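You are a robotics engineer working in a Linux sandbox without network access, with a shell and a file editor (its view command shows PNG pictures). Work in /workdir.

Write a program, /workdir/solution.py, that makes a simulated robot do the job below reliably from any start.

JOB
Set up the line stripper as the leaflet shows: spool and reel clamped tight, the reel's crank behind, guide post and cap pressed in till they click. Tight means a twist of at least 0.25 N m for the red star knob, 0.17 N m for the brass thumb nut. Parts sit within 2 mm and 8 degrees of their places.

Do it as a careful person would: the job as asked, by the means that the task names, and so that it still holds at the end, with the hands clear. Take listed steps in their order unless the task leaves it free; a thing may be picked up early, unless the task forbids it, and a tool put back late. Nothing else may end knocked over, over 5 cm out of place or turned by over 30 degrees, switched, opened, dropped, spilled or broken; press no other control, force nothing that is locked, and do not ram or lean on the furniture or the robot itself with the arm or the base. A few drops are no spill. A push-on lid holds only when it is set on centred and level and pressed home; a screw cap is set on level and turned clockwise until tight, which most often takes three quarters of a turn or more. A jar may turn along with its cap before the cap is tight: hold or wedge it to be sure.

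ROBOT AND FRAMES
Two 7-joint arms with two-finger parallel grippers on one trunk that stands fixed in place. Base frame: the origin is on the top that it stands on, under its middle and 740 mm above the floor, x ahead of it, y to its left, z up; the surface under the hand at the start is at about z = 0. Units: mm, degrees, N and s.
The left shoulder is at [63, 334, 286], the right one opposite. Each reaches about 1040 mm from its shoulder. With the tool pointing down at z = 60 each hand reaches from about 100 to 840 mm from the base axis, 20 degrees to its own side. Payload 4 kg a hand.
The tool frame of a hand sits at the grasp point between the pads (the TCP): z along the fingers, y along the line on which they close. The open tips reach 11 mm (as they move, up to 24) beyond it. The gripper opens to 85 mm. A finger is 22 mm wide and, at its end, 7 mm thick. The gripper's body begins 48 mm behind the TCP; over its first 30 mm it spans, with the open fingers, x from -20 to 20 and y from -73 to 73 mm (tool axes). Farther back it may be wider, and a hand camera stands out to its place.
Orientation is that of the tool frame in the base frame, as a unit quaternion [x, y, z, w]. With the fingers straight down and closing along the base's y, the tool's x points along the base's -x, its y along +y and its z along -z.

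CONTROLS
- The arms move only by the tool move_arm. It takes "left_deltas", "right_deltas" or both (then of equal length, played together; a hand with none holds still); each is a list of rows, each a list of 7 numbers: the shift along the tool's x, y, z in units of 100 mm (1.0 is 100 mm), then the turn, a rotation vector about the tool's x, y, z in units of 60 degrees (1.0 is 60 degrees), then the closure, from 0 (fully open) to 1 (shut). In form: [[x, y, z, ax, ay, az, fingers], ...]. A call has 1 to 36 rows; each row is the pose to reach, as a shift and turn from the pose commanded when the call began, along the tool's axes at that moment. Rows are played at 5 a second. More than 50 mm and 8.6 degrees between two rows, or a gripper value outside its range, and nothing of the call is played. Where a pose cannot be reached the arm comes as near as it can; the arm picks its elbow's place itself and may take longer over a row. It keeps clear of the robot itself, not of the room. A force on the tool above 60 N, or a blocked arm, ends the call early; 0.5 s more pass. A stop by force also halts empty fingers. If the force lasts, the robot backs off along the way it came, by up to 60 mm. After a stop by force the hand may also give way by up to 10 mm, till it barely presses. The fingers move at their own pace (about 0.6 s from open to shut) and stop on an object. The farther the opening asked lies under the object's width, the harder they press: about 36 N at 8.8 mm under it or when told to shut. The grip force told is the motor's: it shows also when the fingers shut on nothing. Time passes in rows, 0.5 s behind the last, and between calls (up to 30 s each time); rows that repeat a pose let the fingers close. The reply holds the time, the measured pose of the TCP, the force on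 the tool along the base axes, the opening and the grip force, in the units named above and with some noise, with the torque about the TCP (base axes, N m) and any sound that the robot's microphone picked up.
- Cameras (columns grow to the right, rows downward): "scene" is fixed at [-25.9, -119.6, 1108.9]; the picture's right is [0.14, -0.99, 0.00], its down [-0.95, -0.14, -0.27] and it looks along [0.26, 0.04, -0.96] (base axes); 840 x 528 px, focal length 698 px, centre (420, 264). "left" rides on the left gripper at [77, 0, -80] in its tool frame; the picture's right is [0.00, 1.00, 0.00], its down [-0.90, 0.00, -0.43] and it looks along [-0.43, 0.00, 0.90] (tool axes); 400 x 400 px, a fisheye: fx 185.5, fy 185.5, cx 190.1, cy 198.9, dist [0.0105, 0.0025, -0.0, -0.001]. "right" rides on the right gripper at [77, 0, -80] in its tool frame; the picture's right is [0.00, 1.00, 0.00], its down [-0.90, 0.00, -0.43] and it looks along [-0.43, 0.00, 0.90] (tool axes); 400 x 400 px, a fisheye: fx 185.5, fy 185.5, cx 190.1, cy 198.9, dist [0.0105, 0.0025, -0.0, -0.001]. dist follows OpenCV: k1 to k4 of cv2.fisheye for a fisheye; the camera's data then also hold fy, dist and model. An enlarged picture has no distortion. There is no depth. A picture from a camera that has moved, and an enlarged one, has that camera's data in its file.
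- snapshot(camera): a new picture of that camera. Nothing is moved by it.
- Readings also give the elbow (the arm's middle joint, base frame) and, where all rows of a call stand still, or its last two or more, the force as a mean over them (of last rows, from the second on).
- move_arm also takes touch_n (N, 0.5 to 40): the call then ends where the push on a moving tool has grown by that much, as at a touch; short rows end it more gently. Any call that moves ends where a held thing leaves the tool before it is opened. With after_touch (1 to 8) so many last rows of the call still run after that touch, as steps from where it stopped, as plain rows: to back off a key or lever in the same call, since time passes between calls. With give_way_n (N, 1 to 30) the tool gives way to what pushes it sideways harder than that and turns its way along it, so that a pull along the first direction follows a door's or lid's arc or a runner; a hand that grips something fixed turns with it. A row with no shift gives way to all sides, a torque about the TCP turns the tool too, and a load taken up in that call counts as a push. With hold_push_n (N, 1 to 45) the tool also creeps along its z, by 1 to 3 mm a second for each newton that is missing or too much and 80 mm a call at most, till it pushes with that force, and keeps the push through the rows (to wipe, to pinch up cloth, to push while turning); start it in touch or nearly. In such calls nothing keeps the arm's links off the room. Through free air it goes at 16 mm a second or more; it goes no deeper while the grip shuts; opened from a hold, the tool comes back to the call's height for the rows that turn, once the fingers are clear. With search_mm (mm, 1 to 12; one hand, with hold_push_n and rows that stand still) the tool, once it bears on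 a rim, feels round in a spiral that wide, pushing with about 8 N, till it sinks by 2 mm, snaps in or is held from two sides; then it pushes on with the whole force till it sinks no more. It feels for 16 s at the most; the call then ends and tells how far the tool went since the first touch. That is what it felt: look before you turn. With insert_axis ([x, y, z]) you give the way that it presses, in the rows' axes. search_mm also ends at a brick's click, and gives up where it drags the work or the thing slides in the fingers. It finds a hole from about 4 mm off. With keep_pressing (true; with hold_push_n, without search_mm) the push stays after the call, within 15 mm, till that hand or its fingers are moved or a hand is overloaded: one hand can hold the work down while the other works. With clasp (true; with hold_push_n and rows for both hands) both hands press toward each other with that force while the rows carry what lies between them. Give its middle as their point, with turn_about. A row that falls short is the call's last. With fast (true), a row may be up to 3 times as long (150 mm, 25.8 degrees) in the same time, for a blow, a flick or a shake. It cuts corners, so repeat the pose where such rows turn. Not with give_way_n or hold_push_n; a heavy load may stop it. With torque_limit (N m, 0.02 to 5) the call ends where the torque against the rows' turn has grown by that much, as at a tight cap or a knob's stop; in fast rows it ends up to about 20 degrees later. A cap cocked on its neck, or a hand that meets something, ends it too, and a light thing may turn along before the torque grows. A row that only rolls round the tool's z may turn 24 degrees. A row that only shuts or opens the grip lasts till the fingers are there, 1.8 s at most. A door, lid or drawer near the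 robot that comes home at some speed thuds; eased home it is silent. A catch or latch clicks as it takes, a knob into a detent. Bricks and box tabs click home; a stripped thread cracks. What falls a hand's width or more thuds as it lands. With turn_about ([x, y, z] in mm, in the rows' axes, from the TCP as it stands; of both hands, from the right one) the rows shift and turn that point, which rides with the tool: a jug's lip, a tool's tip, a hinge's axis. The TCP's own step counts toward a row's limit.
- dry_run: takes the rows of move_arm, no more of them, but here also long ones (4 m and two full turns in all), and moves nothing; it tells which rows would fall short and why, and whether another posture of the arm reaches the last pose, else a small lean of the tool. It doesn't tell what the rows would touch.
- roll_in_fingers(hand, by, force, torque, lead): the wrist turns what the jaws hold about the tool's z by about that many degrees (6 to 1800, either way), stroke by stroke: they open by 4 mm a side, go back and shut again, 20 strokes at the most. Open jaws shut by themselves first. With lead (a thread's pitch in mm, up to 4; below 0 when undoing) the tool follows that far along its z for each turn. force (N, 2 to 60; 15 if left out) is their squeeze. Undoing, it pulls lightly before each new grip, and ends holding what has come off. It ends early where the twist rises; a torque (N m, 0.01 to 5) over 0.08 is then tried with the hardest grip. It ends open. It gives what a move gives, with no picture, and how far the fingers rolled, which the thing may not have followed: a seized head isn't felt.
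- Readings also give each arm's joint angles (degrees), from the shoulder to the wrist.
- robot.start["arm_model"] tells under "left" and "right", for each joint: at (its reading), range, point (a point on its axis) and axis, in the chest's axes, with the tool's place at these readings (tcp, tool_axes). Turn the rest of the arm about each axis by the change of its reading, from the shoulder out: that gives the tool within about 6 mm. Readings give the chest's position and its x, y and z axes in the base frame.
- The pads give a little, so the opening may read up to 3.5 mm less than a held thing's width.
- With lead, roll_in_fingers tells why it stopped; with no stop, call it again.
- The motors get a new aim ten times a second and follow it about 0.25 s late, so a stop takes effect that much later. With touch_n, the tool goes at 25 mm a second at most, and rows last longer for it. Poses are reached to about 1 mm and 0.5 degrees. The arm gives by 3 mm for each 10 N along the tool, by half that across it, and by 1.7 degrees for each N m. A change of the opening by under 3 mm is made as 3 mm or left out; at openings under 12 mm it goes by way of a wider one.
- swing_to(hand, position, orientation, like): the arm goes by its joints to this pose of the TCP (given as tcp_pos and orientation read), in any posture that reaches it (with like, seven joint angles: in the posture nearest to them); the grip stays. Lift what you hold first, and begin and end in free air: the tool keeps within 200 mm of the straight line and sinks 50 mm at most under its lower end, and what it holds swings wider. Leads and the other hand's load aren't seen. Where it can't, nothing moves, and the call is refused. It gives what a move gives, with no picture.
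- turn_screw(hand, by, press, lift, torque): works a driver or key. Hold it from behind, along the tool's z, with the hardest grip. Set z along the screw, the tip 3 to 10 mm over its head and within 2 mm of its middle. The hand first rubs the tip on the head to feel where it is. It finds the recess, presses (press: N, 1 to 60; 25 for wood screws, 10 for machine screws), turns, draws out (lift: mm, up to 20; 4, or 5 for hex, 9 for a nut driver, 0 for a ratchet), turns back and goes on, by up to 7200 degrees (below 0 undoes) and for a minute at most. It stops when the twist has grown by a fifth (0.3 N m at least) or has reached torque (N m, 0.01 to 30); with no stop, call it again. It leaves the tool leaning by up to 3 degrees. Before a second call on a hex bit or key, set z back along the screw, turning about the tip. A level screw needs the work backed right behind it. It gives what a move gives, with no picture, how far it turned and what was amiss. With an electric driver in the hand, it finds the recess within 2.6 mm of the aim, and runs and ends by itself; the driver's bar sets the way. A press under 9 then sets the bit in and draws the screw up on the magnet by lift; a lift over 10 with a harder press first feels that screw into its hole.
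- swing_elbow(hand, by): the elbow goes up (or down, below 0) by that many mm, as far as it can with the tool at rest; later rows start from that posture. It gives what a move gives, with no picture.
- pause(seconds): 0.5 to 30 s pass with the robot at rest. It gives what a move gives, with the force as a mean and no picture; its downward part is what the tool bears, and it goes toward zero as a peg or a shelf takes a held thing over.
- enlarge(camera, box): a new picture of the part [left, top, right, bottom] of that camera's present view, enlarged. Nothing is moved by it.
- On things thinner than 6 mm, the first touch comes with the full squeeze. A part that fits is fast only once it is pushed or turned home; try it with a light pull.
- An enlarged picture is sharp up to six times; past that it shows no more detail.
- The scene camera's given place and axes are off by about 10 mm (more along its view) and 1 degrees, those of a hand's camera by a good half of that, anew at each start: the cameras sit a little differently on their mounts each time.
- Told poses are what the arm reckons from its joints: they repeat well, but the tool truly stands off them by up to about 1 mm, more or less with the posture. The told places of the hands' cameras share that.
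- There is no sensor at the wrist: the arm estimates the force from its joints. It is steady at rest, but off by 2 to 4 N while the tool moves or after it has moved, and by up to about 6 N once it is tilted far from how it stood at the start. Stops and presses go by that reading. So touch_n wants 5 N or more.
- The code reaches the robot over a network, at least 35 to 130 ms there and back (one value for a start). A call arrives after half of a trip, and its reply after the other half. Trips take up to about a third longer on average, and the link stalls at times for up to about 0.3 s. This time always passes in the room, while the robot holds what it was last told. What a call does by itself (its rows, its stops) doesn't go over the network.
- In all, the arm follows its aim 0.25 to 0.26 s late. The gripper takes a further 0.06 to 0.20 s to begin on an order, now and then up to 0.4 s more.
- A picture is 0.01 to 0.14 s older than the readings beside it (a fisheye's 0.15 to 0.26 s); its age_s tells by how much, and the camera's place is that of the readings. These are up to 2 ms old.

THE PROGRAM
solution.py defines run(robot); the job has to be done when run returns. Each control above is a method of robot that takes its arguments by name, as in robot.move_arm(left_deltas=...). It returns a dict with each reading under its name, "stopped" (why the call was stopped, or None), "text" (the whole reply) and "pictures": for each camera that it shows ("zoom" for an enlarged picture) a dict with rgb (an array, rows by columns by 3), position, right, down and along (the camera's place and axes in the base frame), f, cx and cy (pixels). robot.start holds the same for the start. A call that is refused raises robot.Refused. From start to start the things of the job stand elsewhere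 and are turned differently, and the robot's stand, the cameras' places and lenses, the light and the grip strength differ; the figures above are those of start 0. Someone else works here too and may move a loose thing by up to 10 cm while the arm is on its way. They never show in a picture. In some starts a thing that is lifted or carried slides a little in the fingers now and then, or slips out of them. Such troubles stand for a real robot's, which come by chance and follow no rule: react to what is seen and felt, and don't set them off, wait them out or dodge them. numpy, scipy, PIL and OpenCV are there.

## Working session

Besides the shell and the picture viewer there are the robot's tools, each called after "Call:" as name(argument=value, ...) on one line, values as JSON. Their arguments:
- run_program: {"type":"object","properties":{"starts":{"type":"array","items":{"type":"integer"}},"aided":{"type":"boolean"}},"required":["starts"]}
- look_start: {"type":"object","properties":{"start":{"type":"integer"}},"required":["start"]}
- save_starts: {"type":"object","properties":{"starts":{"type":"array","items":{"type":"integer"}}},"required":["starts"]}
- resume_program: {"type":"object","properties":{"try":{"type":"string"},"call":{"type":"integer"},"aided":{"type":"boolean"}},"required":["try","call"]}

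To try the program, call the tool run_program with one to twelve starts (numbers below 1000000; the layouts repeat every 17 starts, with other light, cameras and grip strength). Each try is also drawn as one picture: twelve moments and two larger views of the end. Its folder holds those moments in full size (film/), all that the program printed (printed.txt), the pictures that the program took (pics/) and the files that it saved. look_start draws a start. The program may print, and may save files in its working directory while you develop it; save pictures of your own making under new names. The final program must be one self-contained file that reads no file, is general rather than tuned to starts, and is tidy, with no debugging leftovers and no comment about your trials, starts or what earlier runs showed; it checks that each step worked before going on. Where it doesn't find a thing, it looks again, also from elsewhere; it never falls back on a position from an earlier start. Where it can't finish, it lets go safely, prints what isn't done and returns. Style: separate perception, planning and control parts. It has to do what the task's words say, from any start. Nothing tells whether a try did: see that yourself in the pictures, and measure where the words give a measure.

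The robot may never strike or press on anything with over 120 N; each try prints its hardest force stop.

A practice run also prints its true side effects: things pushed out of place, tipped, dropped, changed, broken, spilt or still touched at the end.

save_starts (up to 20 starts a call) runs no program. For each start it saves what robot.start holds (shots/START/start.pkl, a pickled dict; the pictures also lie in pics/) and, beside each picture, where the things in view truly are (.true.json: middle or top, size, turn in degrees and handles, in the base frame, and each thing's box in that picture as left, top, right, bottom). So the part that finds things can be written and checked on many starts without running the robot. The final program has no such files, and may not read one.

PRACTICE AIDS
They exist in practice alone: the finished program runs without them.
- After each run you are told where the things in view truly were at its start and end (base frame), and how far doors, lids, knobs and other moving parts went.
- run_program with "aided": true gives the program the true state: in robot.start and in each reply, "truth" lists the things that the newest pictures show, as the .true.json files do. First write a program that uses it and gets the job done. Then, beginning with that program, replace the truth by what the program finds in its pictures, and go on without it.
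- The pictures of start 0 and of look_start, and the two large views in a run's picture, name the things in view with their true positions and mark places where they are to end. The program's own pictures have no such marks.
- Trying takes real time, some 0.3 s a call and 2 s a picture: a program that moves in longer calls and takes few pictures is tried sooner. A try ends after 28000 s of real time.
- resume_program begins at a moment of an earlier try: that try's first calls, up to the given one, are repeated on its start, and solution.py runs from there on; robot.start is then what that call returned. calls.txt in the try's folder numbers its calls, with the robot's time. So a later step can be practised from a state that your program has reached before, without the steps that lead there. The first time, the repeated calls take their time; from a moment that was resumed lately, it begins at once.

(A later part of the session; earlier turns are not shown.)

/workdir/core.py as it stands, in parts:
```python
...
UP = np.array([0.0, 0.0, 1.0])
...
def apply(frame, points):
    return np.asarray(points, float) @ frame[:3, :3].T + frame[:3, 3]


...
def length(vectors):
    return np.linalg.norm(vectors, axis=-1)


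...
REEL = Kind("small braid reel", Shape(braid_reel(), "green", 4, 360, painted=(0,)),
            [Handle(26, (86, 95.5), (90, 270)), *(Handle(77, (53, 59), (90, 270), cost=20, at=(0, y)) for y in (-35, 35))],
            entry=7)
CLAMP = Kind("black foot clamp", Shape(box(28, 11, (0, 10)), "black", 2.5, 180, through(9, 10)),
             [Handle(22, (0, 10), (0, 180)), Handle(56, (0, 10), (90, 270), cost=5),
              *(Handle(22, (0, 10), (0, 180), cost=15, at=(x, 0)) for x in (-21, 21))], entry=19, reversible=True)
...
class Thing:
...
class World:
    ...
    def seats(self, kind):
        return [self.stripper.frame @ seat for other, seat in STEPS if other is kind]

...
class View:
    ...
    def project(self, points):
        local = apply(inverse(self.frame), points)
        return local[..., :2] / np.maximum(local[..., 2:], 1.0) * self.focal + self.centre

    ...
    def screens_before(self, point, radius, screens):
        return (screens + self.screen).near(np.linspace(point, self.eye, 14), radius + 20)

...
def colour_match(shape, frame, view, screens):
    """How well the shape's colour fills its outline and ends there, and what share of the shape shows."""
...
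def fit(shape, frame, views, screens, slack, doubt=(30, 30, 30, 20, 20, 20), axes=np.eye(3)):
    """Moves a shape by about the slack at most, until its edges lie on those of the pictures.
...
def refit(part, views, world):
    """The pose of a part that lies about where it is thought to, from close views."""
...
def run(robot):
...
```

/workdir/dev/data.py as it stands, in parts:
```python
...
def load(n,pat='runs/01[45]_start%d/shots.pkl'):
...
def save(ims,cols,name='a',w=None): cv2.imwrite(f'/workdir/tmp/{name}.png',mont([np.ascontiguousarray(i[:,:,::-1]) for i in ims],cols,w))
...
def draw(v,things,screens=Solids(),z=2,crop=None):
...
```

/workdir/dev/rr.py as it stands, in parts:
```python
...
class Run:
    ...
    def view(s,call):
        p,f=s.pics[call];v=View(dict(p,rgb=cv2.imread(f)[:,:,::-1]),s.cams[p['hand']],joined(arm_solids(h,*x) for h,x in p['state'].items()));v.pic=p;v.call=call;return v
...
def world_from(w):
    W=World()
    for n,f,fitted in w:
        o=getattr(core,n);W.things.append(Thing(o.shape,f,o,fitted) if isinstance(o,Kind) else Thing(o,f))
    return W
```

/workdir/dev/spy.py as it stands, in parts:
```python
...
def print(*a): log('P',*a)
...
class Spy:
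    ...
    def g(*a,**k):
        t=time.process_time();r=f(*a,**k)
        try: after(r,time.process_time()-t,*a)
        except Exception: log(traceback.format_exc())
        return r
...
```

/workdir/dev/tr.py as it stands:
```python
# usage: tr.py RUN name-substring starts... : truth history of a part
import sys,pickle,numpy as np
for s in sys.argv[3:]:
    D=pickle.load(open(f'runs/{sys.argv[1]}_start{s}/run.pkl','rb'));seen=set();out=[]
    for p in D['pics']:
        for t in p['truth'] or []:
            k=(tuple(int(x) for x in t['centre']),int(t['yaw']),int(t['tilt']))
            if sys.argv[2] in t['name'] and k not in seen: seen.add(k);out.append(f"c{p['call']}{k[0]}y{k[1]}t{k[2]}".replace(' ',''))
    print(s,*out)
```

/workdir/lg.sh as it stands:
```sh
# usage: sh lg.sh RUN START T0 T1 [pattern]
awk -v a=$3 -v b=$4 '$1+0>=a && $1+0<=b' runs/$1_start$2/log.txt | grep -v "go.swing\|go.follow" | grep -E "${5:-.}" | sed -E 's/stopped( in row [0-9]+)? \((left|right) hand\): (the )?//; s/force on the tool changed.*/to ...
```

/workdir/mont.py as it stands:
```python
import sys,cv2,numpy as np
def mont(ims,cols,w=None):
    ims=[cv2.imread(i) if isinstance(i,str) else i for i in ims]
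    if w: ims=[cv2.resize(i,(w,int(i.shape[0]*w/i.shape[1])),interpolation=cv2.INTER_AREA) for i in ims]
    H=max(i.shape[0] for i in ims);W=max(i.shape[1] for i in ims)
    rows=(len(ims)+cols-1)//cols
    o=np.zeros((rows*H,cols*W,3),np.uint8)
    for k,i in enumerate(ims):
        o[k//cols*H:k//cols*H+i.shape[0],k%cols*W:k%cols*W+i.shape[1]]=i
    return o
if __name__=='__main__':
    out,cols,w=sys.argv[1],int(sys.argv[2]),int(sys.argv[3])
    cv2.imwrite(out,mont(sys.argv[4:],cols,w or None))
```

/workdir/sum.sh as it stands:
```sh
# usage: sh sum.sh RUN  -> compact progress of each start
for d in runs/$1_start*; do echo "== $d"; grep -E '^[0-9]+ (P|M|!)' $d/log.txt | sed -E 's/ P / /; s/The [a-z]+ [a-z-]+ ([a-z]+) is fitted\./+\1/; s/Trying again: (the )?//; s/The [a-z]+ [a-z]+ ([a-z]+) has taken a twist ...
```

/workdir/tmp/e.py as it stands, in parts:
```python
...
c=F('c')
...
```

```bash
cd /workdir && sed -i 's/cut -c1-${2:-1500}/sed -E "s,swing_to it found[^|]*,,g" | cut -c1-${2:-900}/' sum.sh; sh lg.sh 021 26 1185 1541 | grep -v "come_to_rest\| c[0-9]" | cut -c1-170; sh sum.sh 021 | grep -A1 start25;  python3 -c "
import pickle
s=pickle.load(open('shots/0/start.pkl','rb'));m=s['arm_model']['left'];print([j['range'] for j in m['joints']] if 'joints' in m else m)"
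```

```text
1193 F clamp [351.6 -523 15] y-16.1 t0.0 s 0.52 truth [351 -524 15] y-16.0 t0 [549, 552]
1193 T clamp 1s None
1193 T clamp 0s right 30 o36.0 [353.9 -523.6 38.9] y-16.1 t20.0 -> [131.7 -201.4 28.9] y60.0 t20.0
1193 T clamp 0s left 25 o36.0 [131.5 -201.7 27.2] y60.0 t5.0 -> [260.7 -283.3 55.2] y90.1 t5.0
1204 C True [351.4 -523 15] y-16.2 t0.0
1210 H clamp d [-2.5 0.2 3.1] [0 -0 0.1] s 0.71 at [348.3 -522.2 13.1] truth [351 -523 15] y-16.0 t0 559
1224 H clamp d [0.7 -0 -0.3] [-0 0.1 0] s 0.66 at [129.7 -206 22.9] truth [131 -204 25] y60.0 t0 566
1237 F clamp [130.8 -203.4 5] y59.8 t0.0 s 0.49 truth [131 -204 5] y60.0 t0 [573, 576]
1237 T clamp 1s left 25 o36.0 [131.8 -201.7 27.2] y59.8 t5.0 -> [260.7 -283.3 55.2] y90.1 t5.0
1258 C True [130.8 -203.5 5] y59.7 t0.0
1264 H clamp d [-1 0.5 1.7] [0 0.1 1.2] s 0.31 at [131 -204.9 3.6] truth [131 -204 5] y60.0 t0 589
1273 H clamp d [-0.9 0.7 1.4] [0 0.4 0.5] s 0.37 at [261.5 -286.4 71] truth [261 -286 72] y90.0 t0 595
1296 F clamp [260.4 -285.8 33] y88.3 t0.0 s 0.27 truth [260 -286 33] y90.0 t0 [602, 605]
1326 S clamp 32s [16 -91 15] 0.15 [6 -61 28] 0.14 [472 -100 15] 0.14 [22 -209 28] 0.13
1376 F clamp [260.8 -286.7 33] y89.9 t0.0 s 0.31 truth [260 -286 33] y90.0 t0 [621, 624, 627]
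1410 F clamp [260.2 -285.6 33] y-89.9 t0.0 s 0.39 truth [260 -286 33] y90.0 t0 [630, 633, 641]
1461 S clamp 59s [261 -286 33] 0.49 [646 -299 30] 0.47 [352 157 12] 0.34 [306 -249 39] 0.18
1524 F clamp [260.2 -285.4 33] y-90.1 t0.0 s 0.46 truth [260 -286 33] y90.0 t0 [681, 684, 690]
1524 P Trying again: the clamp was no longer in its place.
1541 F clamp [260.4 -285.9 33] y90.5 t0.0 s 0.50 truth [260 -286 33] y90.0 t0 [693, 696]
1541 STATE 696
1541 P The clamp is fitted.
== runs/021_start25
 |344 +plate |409 +spool |468 +disc |659 tw 0.61 |672 +knob |742 +post |778 roller has slipped out. |888 +roller |934 cap has slipped out. |1064 !REFUSED 497 |1126 cap has slipped out. |1305 !REFUSED 602 |1382 !FAILED |1382 +cap |1460 +reel |1528 +clampx2 |1695 M leaflet [594. 0. 133.] [599. 4. 133.] |1911 tw 0.21 |1930 +nut |2114 tw 0.20 |2124 +nut |2159 Not fitted: nut. |2159 wall 06:24:25 3030.76
{'at': [34.47, 10.03, -4.2, 79.62, 0.72, 90.33, 141.42], 'range': [[-175.0, 175.0], [-126.0, 126.0], [-175.0, 175.0], [2.0, 145.0], [-175.0, 175.0], [-117.0, 117.0], [-175.0, 175.0]], 'point': [[60.0, 330.0, -128.3], [63.0, 334.4, 0.0], [96.8, 319.0, 207.2], [123.1, 293.2, 414.5], [282.0, 158.2, 415.9], [364.6, 92.0, 416.6], [364.6, 91.7, 249.2]], 'axis': [[0.0, 0.0, -1.0], [0.566, 0.8244, 0.0], [0.1435, -0.0985, 0.9847], [0.624, 0.7814, -0.0128], [0.7814, -0.6239, 0.0066], [0.624, 0.7815, -0.0002], [0.0005, -0.0006, -1.0]], 'slides': [False, False, False, False, False, False, False], 'tcp': [364.7, 91.7, 107.1], 'tool_axes': [[-1.0, 0.0004, -0.0005], [0.0004, 1.0, -0.0006], [0.0005, -0.0006, -1.0]]}
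```

```bash
cd /workdir && for s in 18 22 25; do echo == $s; grep -B2 "slipped out" runs/021_start$s/log.txt | grep -v "slipped out" | cut -c1-150; done;  python3 dev/tr.py 021 "roller" 22 25; python3 dev/tr.py 021 "spool" 18;python3 dev/tr.py 021 "plate" 18
```

```text
== 18
209 H silver drive plate d [0.3 0.2 -0.5] [-0. -0.1 0.8] s 0.72 at [170. 387.6 5.6] truth [170. 388. 5.] y-46.0 t0 112
211 c113 l lift.feel 10 [174.2 387.8 49.6] y-0.8 t30.1 f [-0. 1. -2.] tq 0.02 w43.9 g3 q3 1 STOP stopped in row 10 (left hand): the held thing left th
--
388 c190 l lift.feel 10 [455.1 439.1 130.2] y-92.6 t0.2 f [-0. 1. -3.] tq -0.16 w34.0 g33 q3 -2 
389 c191 l go.follow 6 [454.9 439.3 198.3] y-92.6 t0.5 f [1. 1. -2.] tq -0.15 w0.0 g19 q3 -2 STOP stopped in row 4 (left hand): the held thing left th
== 22
812 c377 r lift.feel 10 [352.5 62.8 66.6] y150.5 t34.9 f [-1. -0. -1.] tq 0.02 w29.2 g40 q3 -5 
813 c378 r go.follow 4 [352.5 62.4 134.7] y150.5 t34.8 f [-0. -0. -1.] tq -0.08 w0.0 g32 q3 -5 STOP stopped in row 4 (right hand): the held thing left
--
930 c423 l lift.feel 10 [383.5 47.8 59.7] y-68.6 t42.2 f [-2. -2. -2.] tq -0.01 w30.0 g40 q3 -4 
931 c424 l go.follow 4 [383.4 48.4 117.9] y-68.6 t42.2 f [-1. -0. -1.] tq 0.03 w0.0 g32 q3 -3 STOP stopped in row 4 (left hand): the held thing left t
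== 25
776 c353 l lift.feel 10 [507.1 356.3 62.9] y59.8 t0.3 f [-0. 1. -3.] tq -0.18 w30.0 g37 q3 1 
778 c354 l go.swing 0 [401.7 108.3 144.3] y-5.8 t0.0 f [-1. 1. 0.] tq 0.01 w0.0 g28 q3 -0 HEARD thud STOP stopped (left hand): the held thing left the
--
932 c430 r lift.feel 10 [424.9 -194.8 53.4] y89.8 t0.3 f [-1. 0. -0.] tq -0.04 w17.9 g36 q3 -1 
934 c431 r go.follow 2 [424.4 -194.7 72.8] y89.8 t0.3 f [0. 2. -1.] tq 0.03 w0.0 g30 q3 -1 STOP stopped in row 2 (right hand): the held thing left the
--
1125 c526 l lift.feel 10 [339.9 -29.4 64.8] y-29.8 t0.1 f [-0. 0. -2.] tq 0.19 w17.6 g38 q3 -2 
1126 c527 l go.follow 4 [340.1 -28.8 144.9] y-29.8 t0.1 f [-1. -0. -0.] tq 0.03 w0.0 g30 q3 -2 HEARD thud STOP stopped in row 4 (left hand): the held 
22 c5(182,150,15)y90t90 c5(454,-26,8)y-131t0 c355(340,70,47)y60t90 c362(340,70,27)y60t90 c384(382,34,15)y16t90 c430(448,38,20)y145t0 c468(330,150,153)y131t0 c475(330,150,101)y131t0 c491(455,-25,8)y-131t0 c495(330,151,150)y-104t0 c502(330,150,121)y-104t0 c517(330,150,120)y-104t0
25 c5(507,355,20)y107t0 c5(424,-195,8)y85t0 c352(506,356,20)y107t0 c360(425,124,10)y76t0 c399(329,50,154)y76t0 c406(330,50,101)y76t0 c437(451,-203,9)y48t90 c477(340,-29,41)y60t90 c484(341,-27,21)y60t90 c502(341,-29,43)y160t1 c511(340,-29,20)y160t0 c525(340,-30,20)y160t0 c533(323,-3,20)y91t180 c581(341,-121,44)y59t90 c588(344,-121,21)y60t90 c607(341,-44,42)y141t0 c615(340,-45,20)y141t0 c634(330,50,151)y156t0 c642(330,50,121)y156t0
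18 c5(455,438,50)y-2t0 c197(473,415,50)y-26t0 c234(285,255,231)y-89t0 c242(285,255,110)y-90t0
18 c5(170,388,5)y-46t0 c161(285,255,196)y0t0 c170(285,255,65)y0t0
```

```bash
cd /workdir && sh lg.sh 021 25 1528 1700 | cut -c1-150 | grep -v "set_opening\|let_go"; python3 dev/tr.py 021 leaflet 25;  python3 - <<'E'
import pickle
D=pickle.load(open('/workdir/runs/021_start25/run.pkl','rb'))
print([p['call'] for p in D['pics'] if any(t['name']=='leaflet' for t in p['truth'])][-12:])
E
for s in 18 22 24 25 26 29 32; do grep -o "stroke.*q3 -\?[0-9]*" runs/021_start$s/log.txt | awk '{print $NF}' | sort -n | sed -n '1p;$p' | tr '\n' ' '; echo; done
```

```text
1528 c709 r go.come_to_rest 0 [350 -459.5 420.3] y0.2 t0.1 f [0 0 -1] tq -0.06 w33.1 g0 q3 -1 
1528 F clamp [260.3 -23.5 33] y-90.1 t0.0 s 0.58 truth [260 -23 33] y-90.0 t0 [705, 710]
1528 STATE 710
1528 P The clamp is fitted.
1538 c715 r go.come_to_rest 0 [350 -459.5 420.3] y0.2 t0.1 f [0 0 -1] tq -0.05 w33.1 g0 q3 -1 
1545 c719 r go.come_to_rest 0 [350 -459.5 420.3] y0.2 t0.1 f [0 0 -1] tq -0.06 w33.1 g0 q3 -1 
1548 c721 r go.come_to_rest 0 [300.7 -461.6 132.6] y-20.0 t19.8 f [2 1 -2] tq 0.43 w33.1 g0 q3 1 
1548 F clamp [241.1 -439 15] y72.6 t0.0 s 0.66 truth [241 -439 15] y-107.0 t0 [716, 722]
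1548 T clamp 0s None
1548 T clamp 2s right 30 o70.0 [238.4 -438.2 33.8] y-17.4 t10.0 -> [427.8 -208.4 23.8] y-30.0 t10.0
1548 T clamp 1s right 23 o36.0 [430.2 -209.8 26.3] y-120.0 t0.0 -> [260.2 -187 54.3] y-89.9 t0.0
1556 c725 r go.come_to_rest 0 [247.7 -441.2 88.1] y-17.3 t10.1 f [1 1 -1] tq 0.02 w70.6 g0 q3 0 
1556 C True [240.9 -438.8 15] y72.6 t0.0
1561 c727 r reach_down.feel 21 [238.4 -437.6 34.2] y-17.2 t10.1 f [-0 1 -0] tq -0.01 w70.6 g0 q3 1 
1563 H clamp d [-2.6 -0.2 3.8] [-0 -0.3 0.1] s 0.72 at [238.3 -437.2 11.9] truth [242 -438 15] y-107.0 t0 729
1566 c730 r lift.feel 10 [238.2 -437.7 58.6] y-17.3 t10.1 f [0 1 -0] tq -0.02 w56.2 g36 q3 1 
1572 c734 r go.come_to_rest 0 [427.6 -208.8 44.3] y-30.0 t9.9 f [-1 2 -2] tq -0.06 w56.2 g37 q3 -0 
1572 H clamp d [0.9 -0.1 -0.9] [-0 0.3 0.2] s 0.65 at [428.2 -208.9 22.6] truth [430 -210 25] y-120.0 t0 735
1573 c736 r _put.follow 3 [427.7 -208.8 34.5] y-30.0 t10.0 f [-1 1 -0] tq 0.11 w56.2 g37 q3 -0 
1576 c737 r lower.feel 15 [427.9 -208.8 24.1] y-30.1 t10.0 f [0 1 -1] tq -0.03 w56.2 g36 q3 -1 STOP touch
1581 c741 r go.come_to_rest 0 [449.1 -217.2 135.8] y-20.0 t0.1 f [-0 3 -1] tq -0.11 w64.0 g0 q3 0 
1585 c744 r go.come_to_rest 0 [399.2 -264.6 121.1] y-119.6 t20.1 f [0 2 -1] tq -0.08 w64.0 g0 q3 2 
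1585 F clamp [430.2 -210.2 5] y59.8 t0.0 s 0.62 truth [431 -210 5] y-120.0 t0 [742, 745]
1585 T clamp 1s right 23 o36.0 [430.2 -210.2 26.3] y-120.2 t0.0 -> [260.2 -187 54.3] y-89.9 t0.0
1592 c748 r go.come_to_rest 0 [430.3 -209.9 81.4] y-120.2 t0.1 f [-1 -0 -1] tq 0.06 w35.9 g0 q3 2 
1592 C True [430.1 -210.3 5] y59.6 t0.0
1597 c750 r reach_down.feel 21 [430.4 -210.2 26.3] y-120.2 t0.1 f [1 1 -0] tq 0.09 w35.9 g0 q3 2 
1598 H clamp d [-1 -0.3 1.9] [-0 -0.2 -0.7] s 0.64 at [431.1 -209.6 3.1] truth [431 -210 5] y-120.0 t0 752
1601 c753 r lift.feel 10 [430.1 -210.1 51.2] y-120.7 t0.1 f [-0 1 -2] tq -0.15 w21.8 g37 q3 3 
1606 c757 r go.come_to_rest 0 [260.1 -186.7 92.9] y-89.8 t0.2 f [-0 3 -1] tq 0.07 w21.8 g36 q3 -0 
1606 H clamp d [-1.2 0.1 3] [0 -0.5 0.3] s 0.54 at [260.4 -184.7 66.8] truth [260 -186 69] y-90.0 t0 758
1607 c759 r _put.follow 3 [259.9 -187.6 86.5] y-89.8 t0.2 f [-1 0 -0] tq 0.02 w21.8 g37 q3 -0 
1613 c760 r lower.feel 29 [260.2 -187.4 57.1] y-89.8 t0.2 f [1 0 -1] tq 0.18 w21.8 g36 q3 0 STOP touch
1618 c764 r go.come_to_rest 0 [256 -206.3 164.1] y-100.0 t0.1 f [0 2 0] tq -0.06 w29.2 g0 q3 3 
1626 c767 r go.come_to_rest 0 [323.8 -187 149.1] y-0.1 t19.8 f [-0 2 -1] tq 0.19 w29.2 g0 q3 -0 
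1626 F clamp [260.3 -187.2 33] y89.9 t0.0 s 0.54 truth [260 -187 33] y-90.0 t0 [765, 768]
1626 STATE 768
1626 P The clamp is fitted.
1628 c770 r go.come_to_rest 0 [267.7 -221.7 120.1] y19.8 t20.1 f [1 4 -1] tq 0.07 w29.2 g0 q3 -2 
1632 c773 r go.come_to_rest 0 [244.5 -284.2 120] y-60.1 t20.1 f [0 -0 -0] tq 0.29 w29.2 g0 q3 1 
1632 F nut [220 -239.6 11.5] y-81.5 t52.2 s 0.75 truth [220 -240 11] y-68.0 t52 [771, 774]
1632 T nut 0s None
1632 T nut 1s left 34 o39.0 [222.4 -246.2 30.9] y-92.4 t8.7 -> [348.1 -51.8 37.8] y-135.0 t55.0
1632 T nut 12s left 17 o39.0 [340 -59.9 40.6] y-120.0 t0.0 -> [260 -23 72.1] y-104.9 t0.0
1652 c777 r go.come_to_rest 0 [350.2 -460.3 420.4] y-0.1 t0.1 f [0 2 1] tq -0.08 w29.2 g0 q3 4 
1659 c781 r go.come_to_rest 0 [350.2 -460.3 420.5] y-0.1 t0.0 f [0 2 1] tq -0.08 w29.2 g0 q3 4 
1659 C True [220 -239.7 11.4] y-81.5 t52.2
1664 c783 l reach_down.feel 21 [221.9 -246.5 30.3] y-92.3 t8.8 f [-0 0 0] tq 0.25 w39.4 g0 q3 -2 
1665 H nut d [-0.1 -0.1 1.9] [-0.3 1.6 -0.4] s 0.75 at [220.3 -239.3 10.5] truth [220 -240 11] y-68.0 t52 785
1668 c786 l lift.feel 10 [222.7 -246.2 56.1] y-92.3 t8.8 f [0 0 -1] tq 0.03 w25.0 g37 q3 -3 
1680 c790 r go.come_to_rest 0 [350.2 -460.3 420.4] y-0.1 t0.0 f [0 2 1] tq -0.07 w29.2 g0 q3 4 
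1680 H nut d [0.1 0.1 1.5] [0.1 -7.7 0.2] s 0.66 at [337.8 -61.5 38.4] truth [338 -62 38] y-105.0 t7 791
1681 c792 l _put.follow 4 [350.5 -49.5 46.1] y-135.0 t62.8 f [-2 -0 0] tq 0.39 w25.0 g36 q3 -6 
1684 c793 l lower.feel 15 [350.8 -49.3 36.5] y-135.0 t62.7 f [-2 1 1] tq 0.44 w25.0 g37 q3 -6 STOP touch
1695 c799 r go.come_to_rest 0 [350.2 -460.3 420.5] y-0.1 t0.0 f [0 2 1] tq -0.08 w29.2 g0 q3 4 
1695 M leaflet [594 0 133] [599 4 133]
25 c9(594,0,133)y-90t0 c800(599,4,133)y-91t0
[834, 893, 898, 921, 928, 931, 979, 982, 987, 991, 994, 997]
-81 66 
-76 66 
-89 86 
-97 107 
-97 104 
-101 96 
-97 106 
```

```bash
cd /workdir && for s in 25 32; do grep -E "stroke.set_opening|screw.tighten|twist of" runs/021_start$s/log.txt | sed -E 's/.*q3 (-?[0-9]+).*/\1/; s/.*twist.*/|/' | tr '\n' ' '; echo; done; grep -h " F " runs/021_*/log.txt runs/019_*/log.txt | sed -E 's/^[0-9]+ F [a-z]+ [a-z-]+ ([a-z]+) .* s ([0-9.]+).*/\1 \2/' | sort | awk '{if($1!=p){printf "\n%s:",$1;n=0};p=$1; if(n++<9)printf " %s",$2}'; echo;  grep -h " H " runs/021_*/log.txt runs/019_*/log.txt | sed -E 's/^[0-9]+ H [a-z]+ [a-z-]+ ([a-z]+) .* s ([0-9.]+).*/\1 \2/' | sort | awk '{if($1!=p){printf "\n%s:",$1;n=0};p=$1; if(n++<9)printf " %s",$2}'; cat dev/showfit.py; ./py dev/showfit.py 21 26:602 26:621
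```

```text
-95 -7 -97 -5 -97 -7 -96 -7 -92 -7 -96 -10 -93 -2 -93 -11 -96 -10 -32 87 43 107 61 108 107 106 106 105 | -65 42 -52 40 -52 40 -52 40 -52 40 -52 40 -52 40 -54 48 -52 40 -10 62 14 74 32 74 32 74 64 75 71 75 | 52 -15 38 -19 33 -20 32 -21 28 -24 24 -23 26 -23 26 -22 27 -23 27 -23 28 -22 28 -22 -12 -23 | 
-96 35 -96 34 -96 34 -96 34 -96 33 -97 33 -97 33 -97 32 -97 33 -4 96 48 99 51 107 105 106 104 104 | 68 -12 45 -22 31 -25 26 -27 24 -30 20 -29 20 -28 21 -30 20 -29 20 -29 21 -30 21 -29 22 -29 20 -28 21 -28 21 -27 22 -27 -22 -27 | -59 66 -59 65 -60 65 -60 65 -60 65 -60 65 -60 65 36 66 38 67 40 69 43 69 45 72 47 73 49 74 52 74 54 76 | 

cap: 0.03 0.07 0.55 0.56 0.57 0.58 0.59 0.60 0.66
clamp: 0.27 0.31 0.39 0.46 0.49 0.50 0.50 0.50 0.52
disc: 0.50 0.61 0.63 0.66 0.67 0.69 0.69 0.70 0.74
knob: 0.04 0.48 0.53 0.53 0.54 0.57 0.61 0.65 0.66
nut: 0.51 0.57 0.57 0.58 0.59 0.60 0.61 0.63 0.64
plate: 0.02 0.17 0.47 0.51 0.52 0.54 0.56 0.59 0.60
post: 0.49 0.54 0.54 0.55 0.56 0.56 0.56 0.57 0.57
reel: 0.48 0.48 0.49 0.50 0.50 0.51 0.51 0.52 0.52
roller: 0.11 0.17 0.27 0.31 0.59 0.60 0.61 0.61 0.65
spool: 0.07 0.51 0.52 0.53 0.54 0.54 0.55 0.55 0.56

cap: 0.26 0.32 0.38 0.40 0.42 0.44 0.47 0.48 0.48
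clamp: 0.31 0.37 0.44 0.47 0.48 0.50 0.51 0.52 0.53
disc: 0.49 0.56 0.60 0.64 0.65 0.68 0.69 0.70 0.71
knob: 0.63 0.65 0.66 0.66 0.66 0.67 0.68 0.68 0.68
nut: 0.00 0.04 0.10 0.12 0.54 0.57 0.57 0.66 0.66
plate: 0.31 0.53 0.62 0.64 0.64 0.65 0.69 0.69 0.70
post: 0.36 0.43 0.45 0.52 0.52 0.54 0.56 0.58 0.58
reel: 0.25 0.26 0.26 0.27 0.28 0.28 0.28 0.29 0.29
roller: 0.20 0.53 0.57 0.57 0.59 0.63 0.64 0.66 0.69
spool: 0.58 0.62 0.63 0.64 0.65 0.65 0.65 0.66 0.67from dev.rr import *
ims=[]
for a in sys.argv[2:]:
    st,c=map(int,a.split(':'));R=Run(int(sys.argv[1]),st)
    e=[e for e in R.ev('refit') if c in e[3]][0];k=KINDS[e[1]];W=world_from(e[4]);V=[R.view(c) for c in e[3]]
    f=refit(Thing(k.shape,e[2],k,handled=e[7]),V,W);print(a,apply(e[2],k.shape.middle),tilt_of(e[2]),f.middle,tilt_of(f.frame),f.score)
    for v in V[:2]: ims+=[draw(v,[(k.shape,f.frame)],W.screens,crop=280)]
save(ims,4)
26:602 [ 260.27 -285.82 32.9 ] 0.3706846543313198 [ 260.39 -285.78 33. ] 0.0 0.27169002036944045
26:621 [ 260.66 -285.28 33. ] 4.2380209270120666e-05 [ 260.75 -286.66 33. ] 8.537736462515939e-07 0.3071208628998274
```

View /workdir/tmp/a.png

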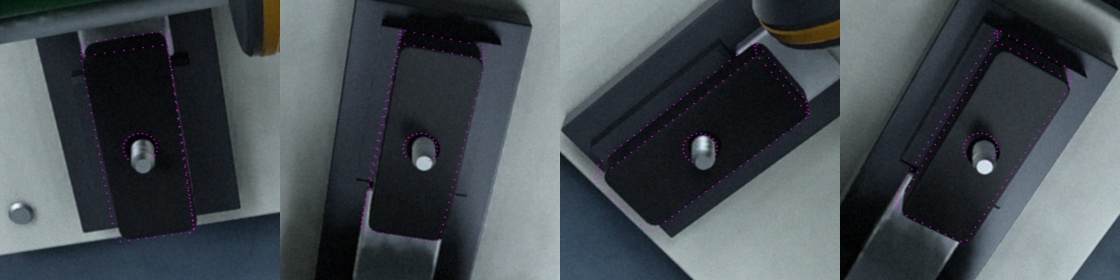

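```bash
cd /workdir && cat > tmp/t.py <<'E'
from dev.rr import *
for st in (26,18,22,24,25,29,32):
    R=Run(21,st);o=[]
    for e in R.ev('refit','foot clamp'):
        if abs(e[5][2,3]-28)>2 and abs(e[5][2,3]-38)>2: continue
        W=world_from(e[4]);V=[R.view(c) for c in e[3]];cm=[colour_match(CLAMP.shape,e[5],v,W.screens) for v in V]
        o.append(f"{e[6]:.2f}(c{np.mean([c[0] for c in cm]):.2f})")
        if st==26 and len(o)==2:
          for v in V:
            p=v.project(apply(e[5],[(15,0,10),(-15,0,10)])).astype(int);print([(v.rgb[y-3:y+4,x-3:x+4].mean((0,1))*v.camera.balance).round(1) for x,y in p],v.camera.balance)
    e=R.ev('refit','reel')[-1];W=world_from(e[4]);W.things.append(Thing(REEL.shape,e[5],REEL));V=[R.view(c) for c in e[3]]
    for seat in W.seats(CLAMP):
        f=refit(Thing(CLAMP.shape,seat,CLAMP,handled=True),V,W);g=fit(CLAMP.shape,seat,V,W.screens,4);o.append(f"absent {f.score:.2f} d{length(f.middle-seat[:3,3]-UP*5):.0f} {g.score:.2f}")
    print(st,*o)
E
./py tmp/t.py; grep -h " H brass thumb" runs/021_*/log.txt runs/019_*/log.txt | grep -n "s 0.[01]" ; grep -l "H brass thumb.* s 0.[01]" runs/0*/log.txt; grep -h " H small" runs/021_start2[25]/log.txt
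```

```text
[array([10.7, 12.2, 14.3]), array([19.5, 21.8, 24.6])] [1.05 1. 0.99]
[array([20.8, 22.3, 24.8]), array([42.4, 45.8, 50.3])] [1.05 1. 0.99]
26 0.50(c0.86) 0.27(c0.60) 0.31(c0.64) 0.39(c0.68) 0.46(c0.68) 0.50(c0.86) absent 0.54 d20 0.22 absent 0.29 d25 0.12
18 0.59(c0.84) 0.65(c0.85) absent 0.32 d34 0.23 absent 0.29 d28 0.20
22 0.61(c0.85) 0.54(c0.81) absent 0.39 d19 0.23 absent 0.40 d26 0.20
24 0.52(c0.81) 0.69(c0.88) absent 0.33 d18 0.22 absent 0.40 d25 0.22
25 0.58(c0.85) 0.54(c0.83) absent 0.39 d20 0.12 absent 0.35 d27 0.27
29 0.61(c0.87) 0.63(c0.81) absent 0.33 d20 0.25 absent 0.30 d24 0.25
32 0.67(c0.98) 0.50(c0.76) absent 0.14 d22 0.08 absent 0.09 d7 0.09
17:1729 H brass thumb nut d [-0.2 -0. 0.2] [-0. -3. -0.] s 0.10 at [339.2 -60.9 18.8] truth [339. -61. 19.] y-105.0 t0 814
27:1323 H brass thumb nut d [0. 0. 0.] [0. -0. -0.] s 0.00 at [339.3 -261.4 19. ] truth [339. -261. 19.] y171.0 t0 648
35:1447 H brass thumb nut d [11.9 0.1 -19.7] [-0. 0.5 -0. ] s 0.12 at [201.9 -234.3 28.4] truth [192. -232. 7.] y-155.0 t0 661
49:1138 H brass thumb nut d [-10.7 -0.1 1.3] [-0. -0.6 0. ] s 0.04 at [345.7 -50.4 17.6] truth [340. -60. 19.] y-124.0 t0 583
runs/019_start2/log.txt
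runs/021_start25/log.txt
runs/021_start29/log.txt
runs/021_start32/log.txt
1210 H small braid reel d [-0.1 -0.3 -0.3] [-0. 0.4 -0.2] s 0.28 at [398.4 -264.8 59. ] truth [398. -265. 59.] y-69.0 t0 554
1221 H small braid reel d [1.5 -0.2 4.3] [-0. -1.4 0.6] s 0.26 at [280.1 -5.2 93.7] truth [278. -6. 98.] y-90.0 t0 560
1430 H small braid reel d [-0.3 -0. -0.2] [-0. 0.2 0.1] s 0.31 at [361.6 -405.4 58.9] truth [362. -405. 59.] y-107.0 t0 655
1443 H small braid reel d [0.1 -0.3 -0.3] [-0.1 0.6 -0.2] s 0.28 at [278.1 -104.6 97.9] truth [278. -105. 98.] y-90.0 t0 662
```

```bash
cd /workdir && grep -n "def draw" -A12 dev/data.py | head -30; cat > tmp/t.py <<'E'
from dev.rr import *
ims=[]
for st in (22,25,26,29,32,18,24):
    R=Run(21,st);W=world_from(R.ev('refit','reel')[-1][4])
    for _,n,F0,calls,tool,F1,sc in R.ev('hand','reel'):
        v=R.view(calls[0]);tr=[t for t in v.pic['truth'] if 'reel' in t['name']][0]
        g=fit(REEL.shape,F0,[v],W.screens,2.5,(20, 0.5, 20, 0.3, 15, 5),tool[:3,:3])
        print(st,round(sc,2),np.round(colour_match(REEL.shape,F1,v,v.screens_before(F1[:3,3],80,W.screens)),2),(apply(F1,REEL.shape.middle)-tr['centre']).round(1),(g.middle-tr['centre']).round(1),round(g.score,2))
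        if st in (22,25): ims.append(draw(v,[(REEL.shape,F1)],W.screens))
save(ims,4)
E
./py tmp/t.py
```

```text
27:def draw(v,things,screens=Solids(),z=2,crop=None):
28-    im=cv2.resize(v.rgb,None,fx=z,fy=z,interpolation=cv2.INTER_CUBIC)
29-    for shape,frame in things:
30-        e=v.visible(shape.edges.moved(frame),shape.solids.moved(frame)+screens+v.screen)
31-        for p in v.project(e.points): cv2.circle(im,tuple(int(x) for x in ((p+.5)*z-.5)*16),14,(255,0,255),-1,cv2.LINE_AA,4)
32-    if crop:
33-        shape,frame=things[0];m=apply(frame,shape.middle);c=v.project(m)*z;r=shape.radius*v.scale(m)*z*1.25
34-        im=cv2.resize(cv2.getRectSubPix(im,(int(2*r),int(2*r)),tuple(map(float,c))),(crop,crop),interpolation=cv2.INTER_AREA)
35-    return im
36-def true_frames(t):
37-    s=KINDS[t['name']].shape
38-    if t['tilt']<2: return [pose(t['centre'],t['yaw'])@pose(-s.middle)]
39-    return [twist(t['centre'],heading(a)*t['tilt'])@pose(yaw=t['yaw'])@pose(-s.middle) for a in range(0,360,30)]
22 0.28 [1. 0.3] [0.4 0.2 0. ] [0.4 0.2 0. ] 0.28
22 0.26 [0.89 0.5 ] [ 2.1 0.8 -4.3] [0.8 0.5 0.5] 0.25
25 0.31 [1. 0.36] [-0.4 -0.4 -0.1] [-0.4 -0.4 -0.1] 0.31
25 0.28 [1. 0.36] [ 0.1 0.4 -0.1] [ 0.1 0.4 -0.1] 0.27
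26 0.31 [1. 0.36] [ 1. -0. 0.2] [ 1.1 -0. 0.3] 0.3
26 0.29 [1. 0.36] [1. 0.1 0.1] [1. 0.1 0.3] 0.28
29 0.29 [1. 0.33] [ 0.5 -0.3 0.2] [ 0.5 -0.3 0.2] 0.29
29 0.27 [1. 0.33] [ 0.9 0.5 -0.1] [ 0.9 0.5 -0.1] 0.27
32 0.36 [1. 0.36] [-0.2 -0.1 -0.1] [-0.2 -0.1 -0.1] 0.35
32 0.36 [1. 0.36] [-0.3 -0.2 -0.1] [-0.3 -0.2 -0.1] 0.36
18 0.3 [0.91 0.36] [ 0.3 -0. 0.1] [ 0.3 -0. 0. ] 0.29
18 0.25 [1. 0.32] [ 1.3 -0.1 0.6] [ 1.3 -0.1 0.6] 0.25
24 0.33 [1. 0.36] [-0.7 -0.8 0. ] [-0.7 -0.8 0. ] 0.33
24 0.32 [1. 0.36] [-0.3 -0.9 -0.2] [-0.3 -0.9 -0.1] 0.32
```

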